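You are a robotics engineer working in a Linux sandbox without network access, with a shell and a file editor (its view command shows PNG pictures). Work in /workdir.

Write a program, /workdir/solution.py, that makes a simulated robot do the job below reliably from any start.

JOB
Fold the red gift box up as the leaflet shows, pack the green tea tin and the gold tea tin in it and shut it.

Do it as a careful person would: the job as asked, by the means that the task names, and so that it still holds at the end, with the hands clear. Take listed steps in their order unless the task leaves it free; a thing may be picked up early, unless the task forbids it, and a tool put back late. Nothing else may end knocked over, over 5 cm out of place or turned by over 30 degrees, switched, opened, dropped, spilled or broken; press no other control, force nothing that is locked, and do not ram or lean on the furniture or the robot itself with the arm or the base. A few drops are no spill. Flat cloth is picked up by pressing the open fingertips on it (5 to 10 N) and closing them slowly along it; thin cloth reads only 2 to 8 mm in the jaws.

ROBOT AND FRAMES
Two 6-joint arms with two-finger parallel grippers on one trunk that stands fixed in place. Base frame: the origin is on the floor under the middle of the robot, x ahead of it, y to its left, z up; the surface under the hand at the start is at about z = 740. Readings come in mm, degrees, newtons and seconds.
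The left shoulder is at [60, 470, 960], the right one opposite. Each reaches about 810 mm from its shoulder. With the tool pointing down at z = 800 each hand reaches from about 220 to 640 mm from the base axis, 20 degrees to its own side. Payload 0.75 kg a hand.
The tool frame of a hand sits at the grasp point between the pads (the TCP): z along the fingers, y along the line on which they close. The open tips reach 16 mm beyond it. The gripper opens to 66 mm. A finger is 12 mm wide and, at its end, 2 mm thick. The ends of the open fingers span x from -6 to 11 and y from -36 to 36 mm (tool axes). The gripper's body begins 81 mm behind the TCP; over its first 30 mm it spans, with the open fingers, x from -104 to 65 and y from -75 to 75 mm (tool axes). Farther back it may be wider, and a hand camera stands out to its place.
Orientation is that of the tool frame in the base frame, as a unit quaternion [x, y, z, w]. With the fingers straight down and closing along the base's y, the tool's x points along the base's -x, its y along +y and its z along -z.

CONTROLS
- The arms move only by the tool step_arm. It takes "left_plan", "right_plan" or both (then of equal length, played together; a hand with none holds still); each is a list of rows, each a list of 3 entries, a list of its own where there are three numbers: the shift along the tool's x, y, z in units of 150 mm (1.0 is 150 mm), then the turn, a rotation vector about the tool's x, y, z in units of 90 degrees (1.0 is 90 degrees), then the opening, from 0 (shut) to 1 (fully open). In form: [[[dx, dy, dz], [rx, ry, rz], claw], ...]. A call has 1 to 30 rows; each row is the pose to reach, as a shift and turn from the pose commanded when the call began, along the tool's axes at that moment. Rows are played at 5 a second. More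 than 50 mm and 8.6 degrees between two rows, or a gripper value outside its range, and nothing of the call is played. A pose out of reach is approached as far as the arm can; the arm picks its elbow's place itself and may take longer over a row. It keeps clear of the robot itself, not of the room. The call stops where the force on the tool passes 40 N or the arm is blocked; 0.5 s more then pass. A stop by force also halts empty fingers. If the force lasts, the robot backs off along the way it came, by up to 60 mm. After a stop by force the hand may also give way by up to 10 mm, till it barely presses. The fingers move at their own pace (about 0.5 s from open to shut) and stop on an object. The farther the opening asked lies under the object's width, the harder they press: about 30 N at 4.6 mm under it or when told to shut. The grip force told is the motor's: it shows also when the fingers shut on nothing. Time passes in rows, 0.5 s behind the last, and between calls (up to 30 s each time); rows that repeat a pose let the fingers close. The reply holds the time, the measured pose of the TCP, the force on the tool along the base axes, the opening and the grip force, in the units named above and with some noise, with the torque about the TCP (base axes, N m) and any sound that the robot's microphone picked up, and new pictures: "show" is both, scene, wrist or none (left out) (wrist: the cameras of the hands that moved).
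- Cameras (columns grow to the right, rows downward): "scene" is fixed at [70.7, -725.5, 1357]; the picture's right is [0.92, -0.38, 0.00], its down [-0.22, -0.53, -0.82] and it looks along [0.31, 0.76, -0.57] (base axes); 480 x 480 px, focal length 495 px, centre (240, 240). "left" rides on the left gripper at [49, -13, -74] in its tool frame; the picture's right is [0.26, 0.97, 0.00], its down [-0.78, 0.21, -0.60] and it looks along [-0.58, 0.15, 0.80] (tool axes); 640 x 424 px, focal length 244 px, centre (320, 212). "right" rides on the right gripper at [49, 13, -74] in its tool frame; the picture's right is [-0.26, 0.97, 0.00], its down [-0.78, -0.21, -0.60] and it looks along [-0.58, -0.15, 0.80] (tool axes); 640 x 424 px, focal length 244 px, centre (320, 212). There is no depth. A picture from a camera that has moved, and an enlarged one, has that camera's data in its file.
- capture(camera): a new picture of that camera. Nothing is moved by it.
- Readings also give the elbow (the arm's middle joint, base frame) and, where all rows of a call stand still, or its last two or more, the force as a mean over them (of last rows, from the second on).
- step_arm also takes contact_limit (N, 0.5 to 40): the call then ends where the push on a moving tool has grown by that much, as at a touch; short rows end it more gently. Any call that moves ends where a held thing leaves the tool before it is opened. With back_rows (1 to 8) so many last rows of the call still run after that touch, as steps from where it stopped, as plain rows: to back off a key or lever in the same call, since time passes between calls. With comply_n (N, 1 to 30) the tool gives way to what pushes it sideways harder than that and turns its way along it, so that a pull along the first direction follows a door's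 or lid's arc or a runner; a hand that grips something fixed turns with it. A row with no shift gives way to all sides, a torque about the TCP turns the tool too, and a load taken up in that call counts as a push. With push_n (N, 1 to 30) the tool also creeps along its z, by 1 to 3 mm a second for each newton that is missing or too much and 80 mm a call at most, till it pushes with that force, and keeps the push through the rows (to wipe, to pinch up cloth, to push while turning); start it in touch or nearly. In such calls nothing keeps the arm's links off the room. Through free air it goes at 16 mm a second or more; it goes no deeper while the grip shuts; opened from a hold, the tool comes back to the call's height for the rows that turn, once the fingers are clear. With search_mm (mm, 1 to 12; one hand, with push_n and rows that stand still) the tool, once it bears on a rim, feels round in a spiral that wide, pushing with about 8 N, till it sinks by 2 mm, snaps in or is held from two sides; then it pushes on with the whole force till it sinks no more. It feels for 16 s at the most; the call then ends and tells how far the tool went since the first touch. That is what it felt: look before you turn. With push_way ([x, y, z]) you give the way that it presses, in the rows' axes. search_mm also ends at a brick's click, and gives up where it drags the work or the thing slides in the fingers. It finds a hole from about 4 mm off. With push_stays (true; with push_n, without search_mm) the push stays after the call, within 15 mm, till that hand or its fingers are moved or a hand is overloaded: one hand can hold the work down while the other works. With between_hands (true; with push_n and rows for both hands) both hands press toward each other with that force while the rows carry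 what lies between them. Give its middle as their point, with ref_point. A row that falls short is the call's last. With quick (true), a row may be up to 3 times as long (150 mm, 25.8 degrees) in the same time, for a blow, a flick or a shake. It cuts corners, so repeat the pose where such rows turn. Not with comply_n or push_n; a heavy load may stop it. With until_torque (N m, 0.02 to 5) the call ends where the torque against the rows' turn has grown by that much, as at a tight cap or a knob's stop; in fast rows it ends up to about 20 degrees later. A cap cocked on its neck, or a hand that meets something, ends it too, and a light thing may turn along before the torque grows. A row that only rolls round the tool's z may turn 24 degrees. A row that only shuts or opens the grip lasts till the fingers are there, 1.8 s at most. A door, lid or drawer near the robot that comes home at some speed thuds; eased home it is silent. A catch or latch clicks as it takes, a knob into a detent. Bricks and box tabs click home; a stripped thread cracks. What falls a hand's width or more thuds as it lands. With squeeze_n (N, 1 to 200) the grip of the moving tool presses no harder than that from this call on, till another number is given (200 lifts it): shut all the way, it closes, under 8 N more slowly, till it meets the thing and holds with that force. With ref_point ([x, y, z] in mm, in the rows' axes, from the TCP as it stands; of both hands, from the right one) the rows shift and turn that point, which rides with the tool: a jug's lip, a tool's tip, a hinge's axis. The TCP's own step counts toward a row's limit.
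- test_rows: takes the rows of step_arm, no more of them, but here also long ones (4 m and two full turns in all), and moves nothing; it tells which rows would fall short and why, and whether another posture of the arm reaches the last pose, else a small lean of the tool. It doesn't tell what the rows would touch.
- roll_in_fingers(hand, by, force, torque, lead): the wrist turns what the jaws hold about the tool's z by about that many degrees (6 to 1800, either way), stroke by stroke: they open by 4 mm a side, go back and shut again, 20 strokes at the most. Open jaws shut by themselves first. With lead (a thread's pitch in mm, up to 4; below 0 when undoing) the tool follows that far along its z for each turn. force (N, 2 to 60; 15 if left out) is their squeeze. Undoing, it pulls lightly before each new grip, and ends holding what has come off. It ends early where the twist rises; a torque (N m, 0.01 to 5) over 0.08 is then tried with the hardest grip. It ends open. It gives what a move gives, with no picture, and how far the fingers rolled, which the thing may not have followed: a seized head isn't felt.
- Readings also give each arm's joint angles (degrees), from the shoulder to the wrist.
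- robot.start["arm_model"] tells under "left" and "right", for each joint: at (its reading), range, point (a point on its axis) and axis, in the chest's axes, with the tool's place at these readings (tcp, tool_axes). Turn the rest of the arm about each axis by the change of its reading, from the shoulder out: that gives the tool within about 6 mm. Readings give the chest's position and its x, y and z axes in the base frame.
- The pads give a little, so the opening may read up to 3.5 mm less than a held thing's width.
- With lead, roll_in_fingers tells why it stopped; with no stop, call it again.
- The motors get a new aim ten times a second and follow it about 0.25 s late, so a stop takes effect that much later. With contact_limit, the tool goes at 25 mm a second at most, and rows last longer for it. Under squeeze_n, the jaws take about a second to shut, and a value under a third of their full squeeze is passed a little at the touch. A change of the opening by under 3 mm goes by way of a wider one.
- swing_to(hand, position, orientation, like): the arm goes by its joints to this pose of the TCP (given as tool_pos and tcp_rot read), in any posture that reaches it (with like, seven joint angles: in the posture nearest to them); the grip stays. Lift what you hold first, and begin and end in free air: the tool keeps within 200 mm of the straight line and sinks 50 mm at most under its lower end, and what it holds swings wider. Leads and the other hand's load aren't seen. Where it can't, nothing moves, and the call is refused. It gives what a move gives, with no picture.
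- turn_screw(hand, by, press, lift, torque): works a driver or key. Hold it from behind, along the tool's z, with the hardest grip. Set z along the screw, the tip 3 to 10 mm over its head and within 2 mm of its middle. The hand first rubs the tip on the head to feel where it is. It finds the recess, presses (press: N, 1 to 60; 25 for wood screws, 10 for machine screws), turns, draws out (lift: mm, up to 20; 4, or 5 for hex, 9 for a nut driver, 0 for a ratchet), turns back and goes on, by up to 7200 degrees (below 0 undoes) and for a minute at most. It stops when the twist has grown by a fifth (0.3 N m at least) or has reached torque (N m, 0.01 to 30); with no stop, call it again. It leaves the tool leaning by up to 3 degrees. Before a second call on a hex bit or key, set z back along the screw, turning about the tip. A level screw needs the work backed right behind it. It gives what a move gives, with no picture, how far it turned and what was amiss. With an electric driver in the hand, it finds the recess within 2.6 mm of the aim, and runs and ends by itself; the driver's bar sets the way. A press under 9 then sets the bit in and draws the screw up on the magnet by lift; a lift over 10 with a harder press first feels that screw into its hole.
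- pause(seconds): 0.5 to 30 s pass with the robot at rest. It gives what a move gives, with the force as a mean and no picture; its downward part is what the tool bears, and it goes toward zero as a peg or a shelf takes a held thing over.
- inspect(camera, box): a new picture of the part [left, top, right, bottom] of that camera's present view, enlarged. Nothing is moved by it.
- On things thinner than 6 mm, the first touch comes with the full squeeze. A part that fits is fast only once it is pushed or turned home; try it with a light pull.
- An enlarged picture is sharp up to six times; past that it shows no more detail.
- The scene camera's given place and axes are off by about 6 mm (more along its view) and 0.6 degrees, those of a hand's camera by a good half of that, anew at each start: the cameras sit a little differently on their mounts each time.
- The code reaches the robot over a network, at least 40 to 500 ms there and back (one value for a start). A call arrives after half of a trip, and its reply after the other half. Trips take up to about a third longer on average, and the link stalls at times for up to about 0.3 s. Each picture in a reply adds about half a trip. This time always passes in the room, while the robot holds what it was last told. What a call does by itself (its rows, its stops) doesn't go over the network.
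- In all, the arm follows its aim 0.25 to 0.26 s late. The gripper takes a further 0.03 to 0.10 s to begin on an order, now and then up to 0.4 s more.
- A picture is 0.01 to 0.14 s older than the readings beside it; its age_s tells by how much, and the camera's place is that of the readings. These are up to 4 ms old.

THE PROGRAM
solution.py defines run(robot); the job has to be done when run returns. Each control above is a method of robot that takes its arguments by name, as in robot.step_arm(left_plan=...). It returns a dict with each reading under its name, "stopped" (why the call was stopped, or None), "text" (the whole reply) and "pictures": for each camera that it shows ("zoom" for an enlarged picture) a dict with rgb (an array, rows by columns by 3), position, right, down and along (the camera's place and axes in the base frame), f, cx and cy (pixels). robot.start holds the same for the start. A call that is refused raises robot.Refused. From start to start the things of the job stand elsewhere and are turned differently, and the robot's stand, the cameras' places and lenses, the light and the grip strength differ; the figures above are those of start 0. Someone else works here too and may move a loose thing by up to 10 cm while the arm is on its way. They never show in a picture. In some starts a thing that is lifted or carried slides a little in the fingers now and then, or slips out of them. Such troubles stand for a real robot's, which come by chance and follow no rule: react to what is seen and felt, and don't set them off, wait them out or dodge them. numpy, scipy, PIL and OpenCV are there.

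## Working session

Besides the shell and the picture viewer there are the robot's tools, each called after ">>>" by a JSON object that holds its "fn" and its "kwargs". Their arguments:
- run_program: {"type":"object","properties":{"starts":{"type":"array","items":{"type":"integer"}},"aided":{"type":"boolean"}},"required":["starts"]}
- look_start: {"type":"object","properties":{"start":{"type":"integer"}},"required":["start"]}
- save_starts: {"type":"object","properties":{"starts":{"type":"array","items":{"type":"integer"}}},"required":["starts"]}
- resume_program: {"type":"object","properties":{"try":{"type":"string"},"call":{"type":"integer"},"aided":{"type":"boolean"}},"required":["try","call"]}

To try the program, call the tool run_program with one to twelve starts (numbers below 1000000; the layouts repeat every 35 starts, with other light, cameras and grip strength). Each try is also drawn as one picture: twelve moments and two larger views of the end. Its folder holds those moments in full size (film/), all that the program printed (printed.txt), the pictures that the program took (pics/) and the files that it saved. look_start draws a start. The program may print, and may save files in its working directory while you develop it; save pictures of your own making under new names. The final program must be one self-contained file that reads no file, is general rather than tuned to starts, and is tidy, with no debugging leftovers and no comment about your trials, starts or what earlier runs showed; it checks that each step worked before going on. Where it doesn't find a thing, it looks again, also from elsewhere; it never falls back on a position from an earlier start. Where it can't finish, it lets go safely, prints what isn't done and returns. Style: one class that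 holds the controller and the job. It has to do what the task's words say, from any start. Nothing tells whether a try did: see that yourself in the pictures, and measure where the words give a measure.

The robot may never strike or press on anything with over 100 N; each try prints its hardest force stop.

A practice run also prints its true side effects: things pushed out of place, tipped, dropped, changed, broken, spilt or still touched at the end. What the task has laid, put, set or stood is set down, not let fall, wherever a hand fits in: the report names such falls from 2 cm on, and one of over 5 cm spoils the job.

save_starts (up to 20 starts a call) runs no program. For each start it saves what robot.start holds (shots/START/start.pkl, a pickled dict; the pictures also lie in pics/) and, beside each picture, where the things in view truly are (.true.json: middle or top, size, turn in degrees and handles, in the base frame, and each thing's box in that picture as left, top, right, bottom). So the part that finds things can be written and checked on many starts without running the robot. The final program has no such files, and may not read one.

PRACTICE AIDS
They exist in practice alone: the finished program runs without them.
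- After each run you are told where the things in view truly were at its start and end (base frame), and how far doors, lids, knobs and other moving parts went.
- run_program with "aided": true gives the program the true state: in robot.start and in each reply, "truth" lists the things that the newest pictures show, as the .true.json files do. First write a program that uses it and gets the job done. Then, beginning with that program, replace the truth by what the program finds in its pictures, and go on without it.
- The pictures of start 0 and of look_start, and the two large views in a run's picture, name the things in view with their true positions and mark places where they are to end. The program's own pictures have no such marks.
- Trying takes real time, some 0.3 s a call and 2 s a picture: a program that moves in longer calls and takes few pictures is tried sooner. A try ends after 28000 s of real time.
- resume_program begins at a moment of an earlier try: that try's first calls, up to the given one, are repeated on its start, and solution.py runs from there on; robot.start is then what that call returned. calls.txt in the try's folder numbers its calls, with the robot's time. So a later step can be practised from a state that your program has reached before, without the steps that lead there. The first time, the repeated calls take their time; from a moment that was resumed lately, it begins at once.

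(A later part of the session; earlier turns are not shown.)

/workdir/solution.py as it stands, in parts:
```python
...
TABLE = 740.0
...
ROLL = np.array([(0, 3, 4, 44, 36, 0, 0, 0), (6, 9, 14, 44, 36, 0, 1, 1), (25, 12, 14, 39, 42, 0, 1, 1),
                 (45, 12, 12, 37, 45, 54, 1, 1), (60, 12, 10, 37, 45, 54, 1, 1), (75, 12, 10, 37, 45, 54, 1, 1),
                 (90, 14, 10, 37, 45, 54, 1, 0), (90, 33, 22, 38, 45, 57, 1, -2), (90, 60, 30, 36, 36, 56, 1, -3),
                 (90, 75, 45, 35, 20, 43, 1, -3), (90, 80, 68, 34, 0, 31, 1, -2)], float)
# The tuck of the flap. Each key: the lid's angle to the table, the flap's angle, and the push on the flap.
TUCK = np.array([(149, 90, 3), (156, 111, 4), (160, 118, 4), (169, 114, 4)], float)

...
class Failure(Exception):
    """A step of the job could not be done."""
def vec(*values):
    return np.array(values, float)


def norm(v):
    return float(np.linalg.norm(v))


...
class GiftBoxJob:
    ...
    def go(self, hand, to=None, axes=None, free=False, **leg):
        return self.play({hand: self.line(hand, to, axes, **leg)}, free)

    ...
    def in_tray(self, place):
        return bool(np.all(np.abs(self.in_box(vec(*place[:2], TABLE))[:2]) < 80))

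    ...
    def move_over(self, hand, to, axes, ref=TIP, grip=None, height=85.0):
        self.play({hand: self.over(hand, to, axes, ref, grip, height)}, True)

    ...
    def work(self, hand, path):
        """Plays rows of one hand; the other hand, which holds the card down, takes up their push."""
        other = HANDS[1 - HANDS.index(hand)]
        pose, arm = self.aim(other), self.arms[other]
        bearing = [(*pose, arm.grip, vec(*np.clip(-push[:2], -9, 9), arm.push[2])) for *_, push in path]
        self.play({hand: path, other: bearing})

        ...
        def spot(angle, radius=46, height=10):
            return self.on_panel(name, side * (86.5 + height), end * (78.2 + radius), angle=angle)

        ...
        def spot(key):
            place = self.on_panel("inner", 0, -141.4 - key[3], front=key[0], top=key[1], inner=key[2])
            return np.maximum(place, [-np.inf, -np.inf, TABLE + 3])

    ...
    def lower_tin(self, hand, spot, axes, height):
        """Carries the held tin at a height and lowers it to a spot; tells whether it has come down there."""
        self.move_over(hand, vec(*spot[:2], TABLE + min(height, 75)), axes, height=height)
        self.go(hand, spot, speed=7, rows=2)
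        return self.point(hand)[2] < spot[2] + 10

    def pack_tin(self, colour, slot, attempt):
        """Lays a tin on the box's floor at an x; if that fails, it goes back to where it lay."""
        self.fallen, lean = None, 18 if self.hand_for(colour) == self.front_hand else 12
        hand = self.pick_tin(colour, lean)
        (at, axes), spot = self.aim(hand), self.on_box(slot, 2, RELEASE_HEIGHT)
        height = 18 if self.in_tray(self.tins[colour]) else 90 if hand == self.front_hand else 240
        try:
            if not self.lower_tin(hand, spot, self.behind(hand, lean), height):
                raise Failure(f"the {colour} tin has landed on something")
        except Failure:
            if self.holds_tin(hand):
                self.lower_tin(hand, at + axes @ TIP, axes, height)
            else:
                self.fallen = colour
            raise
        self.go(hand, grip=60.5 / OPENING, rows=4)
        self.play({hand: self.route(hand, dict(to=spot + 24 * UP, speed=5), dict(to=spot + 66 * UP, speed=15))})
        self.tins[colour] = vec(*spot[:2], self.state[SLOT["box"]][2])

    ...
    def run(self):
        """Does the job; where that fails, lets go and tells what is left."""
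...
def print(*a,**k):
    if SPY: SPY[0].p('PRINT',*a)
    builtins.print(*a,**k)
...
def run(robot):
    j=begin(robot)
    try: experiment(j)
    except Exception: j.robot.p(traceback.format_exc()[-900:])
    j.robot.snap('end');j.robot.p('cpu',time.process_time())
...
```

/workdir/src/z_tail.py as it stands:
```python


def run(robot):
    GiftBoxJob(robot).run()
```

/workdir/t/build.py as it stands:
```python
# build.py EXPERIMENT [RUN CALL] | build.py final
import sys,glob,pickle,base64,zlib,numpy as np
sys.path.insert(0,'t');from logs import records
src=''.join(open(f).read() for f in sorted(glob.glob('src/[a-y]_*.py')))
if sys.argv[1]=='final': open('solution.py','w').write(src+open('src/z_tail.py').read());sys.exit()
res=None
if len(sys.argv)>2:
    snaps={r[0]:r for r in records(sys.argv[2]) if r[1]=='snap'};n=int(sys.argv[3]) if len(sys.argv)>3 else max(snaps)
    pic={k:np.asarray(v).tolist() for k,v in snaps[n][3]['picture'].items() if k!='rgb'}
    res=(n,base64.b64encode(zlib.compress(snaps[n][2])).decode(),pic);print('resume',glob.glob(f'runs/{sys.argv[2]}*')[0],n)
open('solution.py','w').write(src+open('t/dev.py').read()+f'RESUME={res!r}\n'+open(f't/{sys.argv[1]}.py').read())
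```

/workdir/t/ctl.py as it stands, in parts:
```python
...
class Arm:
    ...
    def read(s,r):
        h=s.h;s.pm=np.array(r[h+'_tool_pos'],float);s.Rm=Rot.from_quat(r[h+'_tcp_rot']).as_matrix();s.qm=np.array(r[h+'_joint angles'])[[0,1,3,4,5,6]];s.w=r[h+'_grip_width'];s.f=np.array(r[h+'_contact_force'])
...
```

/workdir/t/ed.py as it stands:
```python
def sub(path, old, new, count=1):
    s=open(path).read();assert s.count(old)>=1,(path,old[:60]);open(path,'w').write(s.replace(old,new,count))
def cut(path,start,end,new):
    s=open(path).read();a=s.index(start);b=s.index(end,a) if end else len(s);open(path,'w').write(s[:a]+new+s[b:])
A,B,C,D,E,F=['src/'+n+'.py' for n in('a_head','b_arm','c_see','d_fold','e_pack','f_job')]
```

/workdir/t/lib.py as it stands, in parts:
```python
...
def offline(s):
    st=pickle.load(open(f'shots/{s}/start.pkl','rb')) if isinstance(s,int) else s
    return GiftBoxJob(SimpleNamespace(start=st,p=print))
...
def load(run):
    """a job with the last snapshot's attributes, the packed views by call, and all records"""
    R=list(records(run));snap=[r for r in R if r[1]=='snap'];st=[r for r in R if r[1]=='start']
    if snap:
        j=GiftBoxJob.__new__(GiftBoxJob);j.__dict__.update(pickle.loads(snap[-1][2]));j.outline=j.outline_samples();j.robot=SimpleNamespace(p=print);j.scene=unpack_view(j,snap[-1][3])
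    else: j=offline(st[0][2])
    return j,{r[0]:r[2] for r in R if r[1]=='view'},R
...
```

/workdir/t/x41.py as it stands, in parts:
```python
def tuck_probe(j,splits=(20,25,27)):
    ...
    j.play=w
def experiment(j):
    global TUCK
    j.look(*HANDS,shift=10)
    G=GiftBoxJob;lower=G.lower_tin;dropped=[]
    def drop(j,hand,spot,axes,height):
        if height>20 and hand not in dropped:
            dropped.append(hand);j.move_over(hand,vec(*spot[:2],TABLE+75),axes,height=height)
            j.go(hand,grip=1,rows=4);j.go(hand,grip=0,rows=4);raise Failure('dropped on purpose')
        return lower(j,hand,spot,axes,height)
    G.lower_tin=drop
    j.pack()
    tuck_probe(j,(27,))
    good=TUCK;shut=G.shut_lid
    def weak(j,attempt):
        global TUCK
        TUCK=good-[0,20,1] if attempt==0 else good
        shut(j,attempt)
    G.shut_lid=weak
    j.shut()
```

```bash
cd /workdir; cut -c1-200 runs/066_start17/out.txt | sed 's/s+=9. s-=9. //; s/fe+=90 fe-=90 //'
```

```text
[219]    T [404.0, 4.0, -180.0, 0] be+=92 be-=91 front=90 top=81 inner=98 back=37 lid=23 w+=99 w-=100 flap=59 | err [-1.2 -2.4 -0.9] 
[219] SNAP pack the green tin #0 t=0
[221]    TIN green [358.0, 330.0, 750.0] 93.0 0 err [0.  0.  0.2] 
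[223]    TIN green [358.0, 330.0, 750.0] 93.0 0 err [3.  1.8 3. ] 
[226]    pick z 7.5 w 55.4
[229] PRINT Could not pack the green tin at this try: dropped on purpose.
[235]    T [404.0, 4.0, -180.0, 0] be+=92 be-=91 front=90 top=81 inner=98 back=37 lid=23 w+=99 w-=100 flap=59 | err [-0.9 -2.  -0.8] lid=3
[239]    T [404.0, 4.0, -180.0, 0] be+=92 be-=91 front=90 top=81 inner=98 back=37 lid=23 w+=99 w-=100 flap=59 | err [-0.5 -1.4 -0.3] be+=-3 be-=3 lid=3
[239]    TIN gold [437.0, -423.0, 750.0] -29.0 0 err None TIN MISS
[239]    TIN green [439.0, 10.0, 753.0] -3.0 0 err None TIN MISS
[242]    T [404.0, 4.0, -180.0, 0] be+=92 be-=91 front=90 top=81 inner=98 back=37 lid=23 w+=99 w-=100 flap=59 | err [-0.5 -1.3 -0.4] be+=-4 be-=3 lid=3
[242]    TIN gold [437.0, -423.0, 750.0] -29.0 0 err None TIN MISS
[242]    TIN green [439.0, 10.0, 753.0] -3.0 0 err [-0.8 -4.5  0.5] 
[244]    STOWED green x-65..-5 y-64..58
[244] SNAP pack the green tin #1 t=736
[247]    TIN green [439.0, 10.0, 753.0] -3.0 0 err [-1.2 -2.   0. ] 
[249]    TIN green [439.0, 10.0, 753.0] -3.0 0 err [-1.  -4.   0.5] 
[252]    pick z 7.6 w 55.8
[254]    lowered [-33.6   2.5  13.7] w 55.8
[261]    T [412.0, 7.0, 177.0, 0] be+=92 be-=91 front=90 top=81 inner=98 back=36 lid=22 w+=99 w-=100 flap=59 | err [-1.9 -1.8 -0.7] be+=-4 be-=3 lid=4
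[265]    T [412.0, 7.0, 177.0, 0] be+=92 be-=91 front=90 top=81 inner=98 back=36 lid=22 w+=99 w-=100 flap=59 | err [-1.1 -1.2 -0.4] be+=-4 be-=3 lid=5
[265]    TIN gold [437.0, -423.0, 750.0] -29.0 0 err None TIN MISS
[265]    TIN green [439.0, 6.0, 753.0] -4.0 0 err [-0.8 -3.5  0.5] 
[267]    STOWED green x-56..1 y-58..62
[267] SNAP move the box #0 t=793
[275]    T [405.0, 2.0, -180.0, 0] be+=92 be-=91 front=90 top=81 inner=98 back=35 lid=22 w+=99 w-=100 flap=59 | err [-1.1 -1.9 -0.4] be+=-4 be-=3 lid=5
[275] SNAP pack the gold tin #0 t=809
[277]    TIN gold [437.0, -423.0, 750.0] -29.0 0 err [-2.   0.2  0.5] 
[279]    TIN gold [437.0, -423.0, 750.0] -29.0 0 err [ 0.  3. -1.] 
[282]    pick z 8.0 w 54.9
[286] PRINT Could not pack the gold tin at this try: dropped on purpose.
[292]    T [405.0, 2.0, -180.0, 0] be+=92 be-=91 front=90 top=81 inner=98 back=35 lid=22 w+=99 w-=100 flap=59 | err [-1.  -1.8 -0.3] be+=-3 be-=3 lid=5
[296]    T [405.0, 2.0, -180.0, 0] be+=92 be-=91 front=90 top=81 inner=98 back=35 lid=22 w+=99 w-=100 flap=59 | err [-0.4 -1.5  0.1] be-=3 lid=5
[296]    TIN gold [371.0, -10.0, 753.0] 0.0 0 err [-1.2 -4.2  0. ] 
[296]    TIN green [432.0, 3.0, 753.0] 0.0 0 err [-0.2 -3.8 -0.2] 
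[298]    STOWED gold x7..63 y-45..75 green x-56..1 y-59..61
[298] SNAP pack the gold tin #1 t=878
[301]    TIN gold [371.0, -10.0, 753.0] 0.0 0 err [-1.2 -2.5  0. ] 
[303]    TIN gold [371.0, -10.0, 753.0] 0.0 0 err [-1.  -1.5  0.5] 
[305] PRINT Could not pack the gold tin at this try: a finger has landed on the gold tin.
[311]    T [405.0, 2.0, -180.0, 0] be+=92 be-=91 front=90 top=81 inner=98 back=35 lid=22 w+=99 w-=100 flap=59 | err [-0.5 -2.1 -0.3] be-=3 lid=5
[315]    T [405.0, 2.0, -180.0, 0] be+=92 be-=91 front=90 top=81 inner=98 back=35 lid=22 w+=99 w-=100 flap=59 | err [-0.1 -1.8  0.1] be-=4 lid=5
[315]    TIN gold [372.0, -10.0, 753.0] 1.0 0 err [-1.2 -4.5 -1. ] 
[315]    TIN green [433.0, 0.0, 753.0] -1.0 0 err [ 0.  -4.2  0. ] 
[317]    STOWED gold x6..62 y-45..75 green x-57..1 y-56..65
[317] SNAP shut the lid #0 t=928
[325]    T [407.0, 1.0, -179.0, 0] be+=92 be-=91 front=90 top=81 inner=98 back=90 lid=54 w+=99 w-=100 flap=59 | err [-0.9 -0.9 -0.7] be-=4
[326] tuck 27 tip [ -0.7 -67.9  81.6] miss [-0.7  2.7  3.3] other [-2.7  1.7  0.9] F [-2.5 -0.1  4.3] w 0.0
[328]   mid [407.0, 0.0, -179.0, 0] {'back': 86.1, 'lid': 76.8, 'flap': 86.8, 'top': 81.3}
[331]    press -0.7
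[332]    press -0.5
[333]    press 3.8
[341]    T [408.0, -1.0, -179.0, 0] be+=90 be-=89 front=90 top=82 inner=98 back=49 lid=53 w+=99 flap=25 | err [-0.7 -0.6 -0.3] be-=6 flap=63
[341]    VISION MISS ['flap']
[341] SNAP shut the lid #1 t=994
[349]    T [408.0, -3.0, -179.0, 0] be+=90 be-=92 front=90 top=82 inner=98 back=86 lid=63 w+=99 w-=100 flap=25 | err [-0.4 -0.4 -0.2] lid=-8 flap=36
[349]    VISION MISS ['flap']
[350] tuck 27 tip [  0.9 -60.3  81.1] miss [0.9 3.3 3.6] other [-2.8  4.1 -0.8] F [-2.4 -0.3  5.2] w 0.3
[352]   mid [410.0, -8.0, -179.0, 0] {'back': 86.9, 'lid': 83.6, 'flap': 25.8, 'top': 81.6}
[355]    press -0.4
[356]    press -1.5
[357]    press 2.0
[365]    T [410.0, -7.0, -179.0, 0] be+=90 be-=89 front=90 top=82 inner=97 back=49 lid=54 w+=98 flap=17 | err [-0.4 -1.  -0.2] be-=6 flap=71
[365]    VISION MISS ['flap']
[365] SNAP shut the lid #2 t=1063
[373]    T [410.0, -9.0, -179.0, 0] be+=90 be-=92 front=90 top=82 inner=97 back=87 lid=62 w+=98 w-=99 flap=17 | err [-0.  -0.4  0.1] be-=3 flap=44
[373]    VISION MISS ['flap']
[374] tuck 27 tip [ -2.5 -61.4  79.6] miss [-2.5  2.2  2.1] other [-5.9  0.3  7.1] F [-4.  -0.9  3.8] w 0.2
[376]   mid [414.0, -7.0, -178.0, 0] {'back': 84.1, 'lid': 66.4, 'flap': 97.1, 'top': 81.7}
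[379]    press -4.6
[380]    press -3.0
[381]    press -1.0
[389]    T [418.0, -10.0, -179.0, 0] be+=90 be-=89 front=90 top=82 inner=97 back=52 lid=56 w+=98 flap=-6 | err [-0.2 -0.6 -0.3] be-=6 w+=3 flap=94
[389]    VISION MISS ['flap']
[389] SNAP shut the lid #2 t=1133
[397]    T [420.0, -12.0, -179.0, 0] be+=93 be-=92 front=90 top=82 inner=97 back=87 lid=63 w+=98 w-=98 flap=-6 | err [-0.3 -0.4 -0.1] be+=-3 be-=3 lid=-7 w+=3 w-=3 flap=67
[397]    VISION MISS ['flap']
[398] tuck 27 tip [  3.7 -58.1  78. ] miss [3.7 5.6 0.6] other [-2.9  0.2  3.9] F [ 1.3 -0.2  3.1] w 0.1
[400]   mid [421.0, -11.0, -179.0, 0] {'back': 85.3, 'lid': 72.0, 'flap': -14.7, 'top': 81.9}
[403]    press -2.3
[404]    press -2.1
[405]    press -3.3
[413]    T [425.0, -12.0, -178.0, 0] be+=90 be-=89 front=90 top=82 inner=97 back=52 lid=56 w+=97 flap=-7 | err [-0.1 -1.5 -0.5] be-=6 back=-4 lid=4 w+=4 flap=95
[413]    VISION MISS ['flap']
[413] Traceback (most recent call last):
  File "solution.py", line 1594, in run
    try: experiment(j)
         ~~~~~~~~~~^^^
  File "solution.py", line 1636, in experiment
    j.shut()
    ~~~~~~^^
  File "solution.py", line 1471, in shut
    self.achieve("shut the lid", lambda attempt: (self.press_lid if down_to(173) else self.shut_lid)(attempt),
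    ~~~~~~~~~~~~^^^^^^^^^^^^^^^^^^^^^^^^^^^^^^^^^^^^^^^^^^^^^^^^^^^^^^^^^^^^^^^^^^^^^^^^^^^^^^^^^^^^^^^^^^^^^^
                 partial(down_to, 177), ["back", "lid", "flap"])
                 ^^^^^^^^^^^^^^^^^^^^^^^^^^^^^^^^^^^^^^^^^^^^^^^
  File "solution.py", line 1561, in w_achieve
    return achieve(j,what,act,done,*a,**k)
  File "solution.py", line 1380, in achieve
    raise Failure(f"could not {what}")
<run_path>.Failure: could not shut the lid

[413] SNAP end t=1203
[413] cpu 34.180743074
```

```bash
cd /workdir; python3 - <<'E'
exec(open('t/ed.py').read())
sub(A,'(169, 114, 4)]','(169, 124, 4)]')
sub(E,'''        height = 18 if self.in_tray(self.tins[colour]) else 90 if hand == self.front_hand else 240
''','''        height = 90 if hand == self.front_hand else 240
''')
sub(E,'''        self.move_over(hand, vec(*spot[:2], TABLE + min(height, 75)), axes, height=height)
        self.go(hand, spot, speed=7, rows=2)
''','''        self.move_over(hand, vec(*spot[:2], TABLE + 75), axes, height=height)
        self.go(hand, spot, speed=7)
''')
import pickle
V={4:'drop',13:'drop',16:'abort',20:'abort',22:'narrow',25:'narrow'}
keys={tuple(round(x) for x in pickle.load(open(f'shots/{s}/start.pkl','rb'))['left_tool_pos']):v for s,v in V.items()}
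src=open('t/x41.py').read();probe=src[:src.index('def experiment')]
open('t/x42.py','w').write(probe+f'VARIANTS={keys!r}\n'+'''
def experiment(j):
    p=vec(*j.robot.start['left_tool_pos']);v=[v for k,v in VARIANTS.items() if norm(p-k)<2.5];v=v[0] if v else ''
    j.robot.p('VARIANT',v);G=GiftBoxJob;lower,work=G.lower_tin,G.work;once=[]
    def drop(j,hand,spot,axes,height):
        if not once:
            once.append(1);j.move_over(hand,vec(*spot[:2],TABLE+75),axes,height=height)
            j.go(hand,grip=1,rows=4);j.go(hand,grip=0,rows=4);raise Failure('dropped on purpose')
        return lower(j,hand,spot,axes,height)
    def abort(j,hand,path):
        if sys._getframe(1).f_code.co_name=='roll_front' and not once:
            once.append(1);j.robot.p('roll rows',len(path));work(j,hand,path[:len(path)*3//4]);raise Failure('stopped on purpose')
        work(j,hand,path)
    if v=='drop': G.lower_tin=drop
    if v=='abort': G.work=abort
    if v=='narrow': ROLL[6:10,5]-=4
    tuck_probe(j,(27,))
    j.run()
''')
print(keys)
E
python3 t/build.py x42; python3 -c "import ast;ast.parse(open('solution.py').read())"
```

```text
{(378, 179, 1007): 'drop', (369, 264, 1067): 'drop', (408, 277, 1043): 'abort', (390, 346, 1018): 'abort', (415, 245, 969): 'narrow', (420, 268, 967): 'narrow'}
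```

>>> {"fn": "run_program", "kwargs": {"starts": [31,33,4,9,13,16,20,22,25,26,28,15], "aided": true}}

```text
start 31: the program ran to its end; ended at 820 s after 296 calls; force stops 0; side effects: none; picture: runs/067_start31/film.png
truly, at the start (base frame, mm): red gift box middle [436.0, 92.0, 741.0], turned 170.0 degrees; green tea tin middle [436.0, 419.0, 750.0], turned -25.0 degrees; red gift box inside top [436.0, 90.0, 743.0], turned 170.0 degrees; gold tea tin middle [620.0, -249.0, 750.0], turned -180.0 degrees; red gift box inner wall middle [467.0, 256.0, 741.0], turned to -0.0 degrees (shut 90.0, open 0.0); red gift box wall top middle [461.0, 227.0, 741.0], turned to -0.0 degrees (shut 90.0, open 0.0); red gift box right back ear middle [306.0, 6.0, 741.0], turned to 0.0 degrees (shut 90.0, open 0.0); red gift box right lid wing middle [297.0, -101.0, 741.0], turned to 0.0 degrees (shut 90.0, open 0.0); red gift box back wall middle [417.0, -15.0, 741.0], turned to -0.0 degrees (shut 90.0, open 0.0); red gift box lid middle [398.0, -116.0, 741.0], turned to 0.0 degrees (shut 90.0, open 0.0); red gift box front wall middle [456.0, 198.0, 741.0], turned to -0.0 degrees (shut 90.0, open 0.0); red gift box right front ear middle [345.0, 218.0, 741.0], turned to -0.0 degrees (shut 90.0, open 0.0); red gift box right side middle [325.0, 112.0, 741.0], turned to -0.0 degrees (shut 90.0, open 0.0); red gift box left front ear middle [567.0, 177.0, 741.0], turned to -0.0 degrees (shut 90.0, open 0.0); red gift box lid flap middle [380.0, -213.0, 741.0], turned to 0.0 degrees (shut 90.0, open 0.0); red gift box left lid wing middle [498.0, -138.0, 741.0], turned to 0.0 degrees (shut 90.0, open 0.0)
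truly, at the end (base frame, mm): red gift box middle [401.0, -2.0, 741.0], turned 179.0 degrees; red gift box wall top middle [403.0, 77.0, 795.0], turned to 80.0 degrees (shut 90.0, open 0.0); red gift box front wall middle [403.0, 80.0, 768.0], turned to 89.6 degrees (shut 90.0, open 0.0); red gift box inner wall middle [403.0, 73.0, 770.0], turned to 99.1 degrees (shut 90.0, open 0.0); red gift box lid flap middle [403.0, 68.0, 766.0], turned to 85.1 degrees (shut 90.0, open 0.0); dotted back panel middle [470.0, -470.0, 812.0], turned 0.0 degrees; red gift box lid middle [401.0, -9.0, 791.0], turned to 94.7 degrees (shut 90.0, open 0.0); red gift box right lid wing middle [322.0, -5.0, 771.0], turned to 97.7 degrees (shut 90.0, open 0.0); red gift box right side middle [315.0, 0.0, 768.0], turned to 89.7 degrees (shut 90.0, open 0.0); red gift box left side middle [488.0, -4.0, 768.0], turned to 90.9 degrees (shut 90.0, open 0.0); red gift box back wall middle [400.0, -85.0, 768.0], turned to 87.8 degrees (shut 90.0, open 0.0); upright middle [605.0, -545.0, 829.0], turned -90.0 degrees; gift box leaflet middle [768.0, 146.0, 873.0], turned -93.0 degrees; upright middle [605.0, -605.0, 829.0], turned -90.0 degrees
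truly, parts that move: red gift box inner wall turns from 90 (shut) to 0 (open) degrees: -0 at the start, -1.2 to 100.7 on the way, 99.1 at the end; red gift box wall top turns from 90 (shut) to 0 (open) degrees: -0 at the start, -0 to 97.8 on the way, 80 at the end; red gift box right back ear turns from 90 (shut) to 0 (open) degrees: 0 at the start, -58.3 to 160.6 on the way, 89.5 at the end; red gift box right lid wing turns from 90 (shut) to 0 (open) degrees: 0 at the start, 0 to 172 on the way, 97.7 at the end; red gift box back wall turns from 90 (shut) to 0 (open) degrees: -0 at the start, -0.7 to 90.5 on the way, 87.8 at the end; red gift box lid turns from 90 (shut) to 0 (open) degrees: 0 at the start, -0.3 to 94.7 on the way, 94.7 at the end; red gift box front wall turns from 90 (shut) to 0 (open) degrees: -0 at the start, -0 to 90.5 on the way, 89.6 at the end; red gift box right front ear turns from 90 (shut) to 0 (open) degrees: -0 at the start, -53.4 to 159.1 on the way, 89.6 at the end
The box is folded, packed and shut.

start 33: the program ran to its end; ended at 874 s after 320 calls; force stops 0; side effects: none; picture: runs/067_start33/film.png
truly, at the start (base frame, mm): red gift box middle [400.0, 60.0, 741.0], turned 150.0 degrees; green tea tin middle [591.0, 325.0, 750.0], turned 68.0 degrees; red gift box inside top [400.0, 58.0, 743.0], turned 150.0 degrees; gold tea tin middle [491.0, -334.0, 750.0], turned -14.0 degrees; red gift box lid middle [294.0, -123.0, 741.0], turned to -0.0 degrees (shut 90.0, open 0.0); red gift box right front ear middle [357.0, 209.0, 741.0], turned to -0.0 degrees (shut 90.0, open 0.0); red gift box left lid wing middle [381.0, -177.0, 741.0], turned to 0.0 degrees (shut 90.0, open 0.0); red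 gift box back wall middle [346.0, -34.0, 741.0], turned to -0.0 degrees (shut 90.0, open 0.0); red gift box lid flap middle [245.0, -208.0, 741.0], turned to 0.0 degrees (shut 90.0, open 0.0); red gift box left back ear middle [444.0, -90.0, 741.0], turned to 0.0 degrees (shut 90.0, open 0.0); red gift box front wall middle [455.0, 153.0, 741.0], turned to -0.0 degrees (shut 90.0, open 0.0); red gift box right lid wing middle [204.0, -74.0, 741.0], turned to 0.0 degrees (shut 90.0, open 0.0); red gift box wall top middle [470.0, 179.0, 741.0], turned to -0.0 degrees (shut 90.0, open 0.0); red gift box right side middle [303.0, 116.0, 741.0], turned to -0.0 degrees (shut 90.0, open 0.0); red gift box inner wall middle [485.0, 204.0, 741.0], turned to -0.0 degrees (shut 90.0, open 0.0); red gift box right back ear middle [249.0, 23.0, 741.0], turned to 0.0 degrees (shut 90.0, open 0.0)
truly, at the end (base frame, mm): red gift box middle [403.0, -5.0, 741.0], turned -179.0 degrees; red gift box wall top middle [402.0, 73.0, 795.0], turned to 81.9 degrees (shut 90.0, open 0.0); red gift box front wall middle [402.0, 76.0, 768.0], turned to 89.5 degrees (shut 90.0, open 0.0); red gift box inner wall middle [402.0, 69.0, 769.0], turned to 97.2 degrees (shut 90.0, open 0.0); red gift box lid flap middle [402.0, 65.0, 766.0], turned to 85.1 degrees (shut 90.0, open 0.0); red gift box lid middle [403.0, -12.0, 791.0], turned to 94.7 degrees (shut 90.0, open 0.0); red gift box left lid wing middle [482.0, -8.0, 771.0], turned to 99.2 degrees (shut 90.0, open 0.0); red gift box left side middle [489.0, -4.0, 768.0], turned to 91.2 degrees (shut 90.0, open 0.0); red gift box right lid wing middle [324.0, -11.0, 771.0], turned to 98.6 degrees (shut 90.0, open 0.0); red gift box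 right side middle [317.0, -7.0, 768.0], turned to 90.2 degrees (shut 90.0, open 0.0); dotted back panel middle [470.0, -520.0, 812.0], turned 0.0 degrees; red gift box back wall middle [405.0, -88.0, 768.0], turned to 87.8 degrees (shut 90.0, open 0.0); red gift box right back ear middle [348.0, -85.0, 768.0], turned to 89.5 degrees (shut 90.0, open 0.0); upright middle [605.0, -595.0, 829.0], turned -90.0 degrees; gift box leaflet middle [751.0, 19.0, 873.0], turned -97.0 degrees; upright middle [605.0, -655.0, 829.0], turned -90.0 degrees
truly, parts that move: red gift box lid turns from 90 (shut) to 0 (open) degrees: -0 at the start, -0.2 to 94.7 on the way, 94.7 at the end; red gift box right front ear turns from 90 (shut) to 0 (open) degrees: -0 at the start, -55.1 to 159.7 on the way, 89.6 at the end; red gift box left lid wing turns from 90 (shut) to 0 (open) degrees: 0 at the start, 0 to 172 on the way, 99.2 at the end; red gift box back wall turns from 90 (shut) to 0 (open) degrees: -0 at the start, -0.1 to 90.5 on the way, 87.8 at the end; red gift box lid flap turns from 90 (shut) to 0 (open) degrees: 0 at the start, 0 to 118.5 on the way, 85.1 at the end; red gift box left back ear turns from 90 (shut) to 0 (open) degrees: 0 at the start, -59.5 to 164.2 on the way, 89.5 at the end; red gift box front wall turns from 90 (shut) to 0 (open) degrees: -0 at the start, -0 to 90.5 on the way, 89.5 at the end; red gift box right lid wing turns from 90 (shut) to 0 (open) degrees: 0 at the start, 0 to 172 on the way, 98.6 at the end
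The box is folded, packed and shut.

start 4: the program ran to its end; ended at 801 s after 313 calls; force stops 0; side effects: green tea tin was let fall 5 cm into its place; picture: runs/067_start4/film.png
truly, at the start (base frame, mm): red gift box middle [423.0, 35.0, 741.0], turned 180.0 degrees; green tea tin middle [471.0, 379.0, 750.0], turned 92.0 degrees; red gift box inside top [423.0, 33.0, 743.0], turned 180.0 degrees; gold tea tin middle [509.0, -359.0, 750.0], turned -59.0 degrees; red gift box right back ear middle [310.0, -73.0, 741.0], turned to 0.0 degrees (shut 90.0, open 0.0); red gift box wall top middle [423.0, 173.0, 741.0], turned to -0.0 degrees (shut 90.0, open 0.0); red gift box inner wall middle [424.0, 202.0, 741.0], turned to -0.0 degrees (shut 90.0, open 0.0); red gift box right lid wing middle [320.0, -180.0, 741.0], turned to 0.0 degrees (shut 90.0, open 0.0); red gift box front wall middle [423.0, 143.0, 741.0], turned to -0.0 degrees (shut 90.0, open 0.0); red gift box right front ear middle [310.0, 142.0, 741.0], turned to -0.0 degrees (shut 90.0, open 0.0); red gift box back wall middle [423.0, -74.0, 741.0], turned to -0.0 degrees (shut 90.0, open 0.0); red gift box lid middle [423.0, -177.0, 741.0], turned to 0.0 degrees (shut 90.0, open 0.0); red gift box right side middle [310.0, 35.0, 741.0], turned to -0.0 degrees (shut 90.0, open 0.0); red gift box left front ear middle [536.0, 142.0, 741.0], turned to -0.0 degrees (shut 90.0, open 0.0); red gift box lid flap middle [422.0, -275.0, 741.0], turned to 0.0 degrees (shut 90.0, open 0.0); red gift box left lid wing middle [525.0, -180.0, 741.0], turned to 0.0 degrees (shut 90.0, open 0.0)
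truly, at the end (base frame, mm): red gift box middle [402.0, 1.0, 741.0], turned -179.0 degrees; red gift box inside top [402.0, -1.0, 743.0], turned -179.0 degrees; red gift box wall top middle [400.0, 79.0, 795.0], turned to 82.4 degrees (shut 90.0, open 0.0); red gift box front wall middle [400.0, 83.0, 768.0], turned to 89.5 degrees (shut 90.0, open 0.0); red gift box inner wall middle [400.0, 76.0, 769.0], turned to 96.9 degrees (shut 90.0, open 0.0); red gift box lid flap middle [400.0, 71.0, 766.0], turned to 85.0 degrees (shut 90.0, open 0.0); red gift box lid middle [402.0, -6.0, 791.0], turned to 94.7 degrees (shut 90.0, open 0.0); red gift box left side middle [488.0, 3.0, 768.0], turned to 90.5 degrees (shut 90.0, open 0.0); red gift box right lid wing middle [322.0, -5.0, 771.0], turned to 97.9 degrees (shut 90.0, open 0.0); red gift box right side middle [315.0, -1.0, 768.0], turned to 89.7 degrees (shut 90.0, open 0.0); red gift box back wall middle [403.0, -82.0, 768.0], turned to 87.8 degrees (shut 90.0, open 0.0); dotted back panel middle [520.0, -520.0, 812.0], turned 0.0 degrees; red gift box right back ear middle [346.0, -79.0, 768.0], turned to 89.5 degrees (shut 90.0, open 0.0); front sign middle [385.0, -625.0, 764.0], turned -90.0 degrees; gift box leaflet middle [779.0, 54.0, 873.0], turned -86.0 degrees; upright middle [655.0, -595.0, 829.0], turned -90.0 degrees
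truly, parts that move: red gift box right back ear turns from 90 (shut) to 0 (open) degrees: 0 at the start, -59.7 to 160.2 on the way, 89.5 at the end; red gift box wall top turns from 90 (shut) to 0 (open) degrees: -0 at the start, -0 to 97.8 on the way, 82.4 at the end; red gift box inner wall turns from 90 (shut) to 0 (open) degrees: -0 at the start, -0 to 99.9 on the way, 96.9 at the end; red gift box right lid wing turns from 90 (shut) to 0 (open) degrees: 0 at the start, 0 to 172 on the way, 97.9 at the end; red gift box front wall turns from 90 (shut) to 0 (open) degrees: -0 at the start, -0 to 90.5 on the way, 89.5 at the end; red gift box right front ear turns from 90 (shut) to 0 (open) degrees: -0 at the start, -54.6 to 159.9 on the way, 89.6 at the end; red gift box back wall turns from 90 (shut) to 0 (open) degrees: -0 at the start, -0.7 to 90.5 on the way, 87.8 at the end; red gift box lid turns from 90 (shut) to 0 (open) degrees: 0 at the start, -0.2 to 94.7 on the way, 94.7 at the end
Could not pack the green tin at this try: dropped on purpose.
The box is folded, packed and shut.

start 9: the program ran to its end; ended at 815 s after 302 calls; force stops 0; side effects: none; picture: runs/067_start9/film.png
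truly, at the start (base frame, mm): red gift box middle [441.0, 14.0, 741.0], turned -6.0 degrees; green tea tin middle [540.0, 417.0, 750.0], turned -119.0 degrees; red gift box inside top [442.0, 15.0, 743.0], turned -6.0 degrees; gold tea tin middle [394.0, -279.0, 750.0], turned 65.0 degrees; red gift box left lid wing middle [360.0, 237.0, 741.0], turned to 0.0 degrees (shut 90.0, open 0.0); red gift box left back ear middle [339.0, 132.0, 741.0], turned to 0.0 degrees (shut 90.0, open 0.0); red gift box lid middle [462.0, 224.0, 741.0], turned to 0.0 degrees (shut 90.0, open 0.0); red gift box back wall middle [452.0, 121.0, 741.0], turned to -0.0 degrees (shut 90.0, open 0.0); red gift box left front ear middle [319.0, -82.0, 741.0], turned to -0.0 degrees (shut 90.0, open 0.0); red gift box wall top middle [428.0, -124.0, 741.0], turned to -0.0 degrees (shut 90.0, open 0.0); red gift box inner wall middle [425.0, -153.0, 741.0], turned to -0.0 degrees (shut 90.0, open 0.0); red gift box front wall middle [431.0, -94.0, 741.0], turned to -0.0 degrees (shut 90.0, open 0.0); red gift box lid flap middle [471.0, 322.0, 741.0], turned to 0.0 degrees (shut 90.0, open 0.0); red gift box left side middle [329.0, 25.0, 741.0], turned to -0.0 degrees (shut 90.0, open 0.0); red gift box right lid wing middle [564.0, 217.0, 741.0], turned to 0.0 degrees (shut 90.0, open 0.0); red gift box right back ear middle [564.0, 110.0, 741.0], turned to 0.0 degrees (shut 90.0, open 0.0)
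truly, at the end (base frame, mm): red gift box middle [416.0, -3.0, 741.0], turned -1.0 degrees; red gift box wall top middle [415.0, -82.0, 795.0], turned to 80.3 degrees (shut 90.0, open 0.0); red gift box front wall middle [415.0, -85.0, 768.0], turned to 89.6 degrees (shut 90.0, open 0.0); red gift box inner wall middle [415.0, -78.0, 770.0], turned to 98.9 degrees (shut 90.0, open 0.0); red gift box lid flap middle [415.0, -73.0, 766.0], turned to 85.1 degrees (shut 90.0, open 0.0); red gift box lid middle [416.0, 4.0, 791.0], turned to 94.7 degrees (shut 90.0, open 0.0); red gift box right lid wing middle [495.0, 1.0, 771.0], turned to 98.7 degrees (shut 90.0, open 0.0); red gift box left lid wing middle [337.0, 2.0, 771.0], turned to 97.9 degrees (shut 90.0, open 0.0); red gift box left side middle [330.0, -2.0, 768.0], turned to 90.3 degrees (shut 90.0, open 0.0); red gift box right side middle [502.0, -4.0, 768.0], turned to 90.4 degrees (shut 90.0, open 0.0); red gift box back wall middle [417.0, 80.0, 768.0], turned to 87.8 degrees (shut 90.0, open 0.0); dotted back panel middle [420.0, -470.0, 812.0], turned 0.0 degrees; gift box leaflet middle [692.0, 2.0, 873.0], turned -96.0 degrees
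truly, parts that move: red gift box left lid wing turns from 90 (shut) to 0 (open) degrees: 0 at the start, 0 to 172 on the way, 97.9 at the end; red gift box left back ear turns from 90 (shut) to 0 (open) degrees: 0 at the start, -57.4 to 157.7 on the way, 89.4 at the end; red gift box lid turns from 90 (shut) to 0 (open) degrees: 0 at the start, -0.2 to 94.7 on the way, 94.7 at the end; red gift box back wall turns from 90 (shut) to 0 (open) degrees: -0 at the start, -0.1 to 90.5 on the way, 87.8 at the end; red gift box left front ear turns from 90 (shut) to 0 (open) degrees: -0 at the start, -56.1 to 161.6 on the way, 89.6 at the end; red gift box wall top turns from 90 (shut) to 0 (open) degrees: -0 at the start, -0 to 97.8 on the way, 80.3 at the end; red gift box inner wall turns from 90 (shut) to 0 (open) degrees: -0 at the start, -0 to 100.6 on the way, 98.9 at the end; red gift box front wall turns from 90 (shut) to 0 (open) degrees: -0 at the start, -0 to 90.5 on the way, 89.6 at the end
The box is folded, packed and shut.

start 13: the program ran to its end; ended at 837 s after 325 calls; force stops 0; side effects: none; picture: runs/067_start13/film.png
truly, at the start (base frame, mm): red gift box middle [455.0, 92.0, 741.0], turned -167.0 degrees; green tea tin middle [440.0, 383.0, 750.0], turned 70.0 degrees; red gift box inside top [455.0, 90.0, 743.0], turned -167.0 degrees; gold tea tin middle [649.0, -273.0, 750.0], turned 160.0 degrees; red gift box right back ear middle [369.0, -39.0, 741.0], turned to 0.0 degrees (shut 90.0, open 0.0); red gift box right lid wing middle [404.0, -140.0, 741.0], turned to 0.0 degrees (shut 90.0, open 0.0); red gift box right side middle [345.0, 66.0, 741.0], turned to 0.0 degrees (shut 90.0, open 0.0); red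 gift box back wall middle [480.0, -13.0, 741.0], turned to -0.0 degrees (shut 90.0, open 0.0); red gift box lid middle [503.0, -113.0, 741.0], turned to 0.0 degrees (shut 90.0, open 0.0); red gift box right front ear middle [320.0, 171.0, 741.0], turned to -0.0 degrees (shut 90.0, open 0.0); red gift box inner wall middle [416.0, 255.0, 741.0], turned to -0.0 degrees (shut 90.0, open 0.0); red gift box wall top middle [423.0, 227.0, 741.0], turned to -0.0 degrees (shut 90.0, open 0.0); red gift box lid flap middle [526.0, -209.0, 741.0], turned to 0.0 degrees (shut 90.0, open 0.0); red gift box front wall middle [430.0, 198.0, 741.0], turned to -0.0 degrees (shut 90.0, open 0.0); red gift box left back ear middle [589.0, 14.0, 741.0], turned to 0.0 degrees (shut 90.0, open 0.0); red gift box left lid wing middle [604.0, -93.0, 741.0], turned to 0.0 degrees (shut 90.0, open 0.0)
truly, at the end (base frame, mm): red gift box middle [403.0, 2.0, 741.0], turned -180.0 degrees; red gift box wall top middle [403.0, 80.0, 795.0], turned to 81.6 degrees (shut 90.0, open 0.0); red gift box front wall middle [403.0, 83.0, 768.0], turned to 89.5 degrees (shut 90.0, open 0.0); red gift box inner wall middle [403.0, 76.0, 769.0], turned to 97.5 degrees (shut 90.0, open 0.0); red gift box lid flap middle [403.0, 72.0, 766.0], turned to 85.1 degrees (shut 90.0, open 0.0); red gift box lid middle [403.0, -5.0, 791.0], turned to 94.7 degrees (shut 90.0, open 0.0); red gift box left lid wing middle [482.0, -3.0, 771.0], turned to 97.8 degrees (shut 90.0, open 0.0); red gift box left side middle [489.0, 2.0, 768.0], turned to 90.4 degrees (shut 90.0, open 0.0); red gift box right lid wing middle [324.0, -3.0, 771.0], turned to 98.0 degrees (shut 90.0, open 0.0); red gift box right side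 middle [317.0, 2.0, 768.0], turned to 90.8 degrees (shut 90.0, open 0.0); red gift box back wall middle [403.0, -81.0, 768.0], turned to 87.8 degrees (shut 90.0, open 0.0); dotted back panel middle [520.0, -520.0, 812.0], turned 0.0 degrees; red gift box right back ear middle [346.0, -77.0, 768.0], turned to 89.5 degrees (shut 90.0, open 0.0); upright middle [655.0, -595.0, 829.0], turned -90.0 degrees; gift box leaflet middle [804.0, 23.0, 873.0], turned -91.0 degrees; upright middle [655.0, -655.0, 829.0], turned -90.0 degrees
truly, parts that move: red gift box right back ear turns from 90 (shut) to 0 (open) degrees: 0 at the start, -59.1 to 159.1 on the way, 89.5 at the end; red gift box right lid wing turns from 90 (shut) to 0 (open) degrees: 0 at the start, 0 to 172 on the way, 98 at the end; red gift box right side turns from 90 (shut) to 0 (open) degrees: 0 at the start, 0 to 154.9 on the way, 90.8 at the end; red gift box back wall turns from 90 (shut) to 0 (open) degrees: -0 at the start, -0.5 to 90.5 on the way, 87.8 at the end; red gift box lid turns from 90 (shut) to 0 (open) degrees: 0 at the start, -0.2 to 94.7 on the way, 94.7 at the end; red gift box right front ear turns from 90 (shut) to 0 (open) degrees: -0 at the start, -55.9 to 161.3 on the way, 89.6 at the end; red gift box inner wall turns from 90 (shut) to 0 (open) degrees: -0 at the start, -0 to 99.8 on the way, 97.5 at the end; red gift box wall top turns from 90 (shut) to 0 (open) degrees: -0 at the start, -0 to 97.6 on the way, 81.6 at the end
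Could not pack the green tin at this try: dropped on purpose.
The box is folded, packed and shut.

start 16: the program ran to its end; ended at 1023 s after 348 calls; force stops 0; side effects: none; picture: runs/067_start16/film.png
truly, at the start (base frame, mm): red gift box middle [498.0, 116.0, 741.0], turned 179.0 degrees; green tea tin middle [457.0, 379.0, 750.0], turned 33.0 degrees; red gift box inside top [498.0, 114.0, 743.0], turned 179.0 degrees; gold tea tin middle [465.0, -325.0, 750.0], turned 124.0 degrees; red gift box right lid wing middle [390.0, -96.0, 741.0], turned to 0.0 degrees (shut 90.0, open 0.0); red gift box right back ear middle [382.0, 11.0, 741.0], turned to 0.0 degrees (shut 90.0, open 0.0); red gift box lid middle [492.0, -95.0, 741.0], turned to 0.0 degrees (shut 90.0, open 0.0); red gift box right front ear middle [387.0, 226.0, 741.0], turned to -0.0 degrees (shut 90.0, open 0.0); red gift box lid flap middle [490.0, -193.0, 741.0], turned to 0.0 degrees (shut 90.0, open 0.0); red gift box back wall middle [495.0, 8.0, 741.0], turned to -0.0 degrees (shut 90.0, open 0.0); red gift box inner wall middle [502.0, 284.0, 741.0], turned to -0.0 degrees (shut 90.0, open 0.0); red gift box wall top middle [501.0, 254.0, 741.0], turned to -0.0 degrees (shut 90.0, open 0.0); red gift box front wall middle [500.0, 224.0, 741.0], turned to -0.0 degrees (shut 90.0, open 0.0); red gift box right side middle [385.0, 119.0, 741.0], turned to -0.0 degrees (shut 90.0, open 0.0); red gift box left lid wing middle [595.0, -101.0, 741.0], turned to 0.0 degrees (shut 90.0, open 0.0); red gift box left front ear middle [613.0, 221.0, 741.0], turned to -0.0 degrees (shut 90.0, open 0.0)
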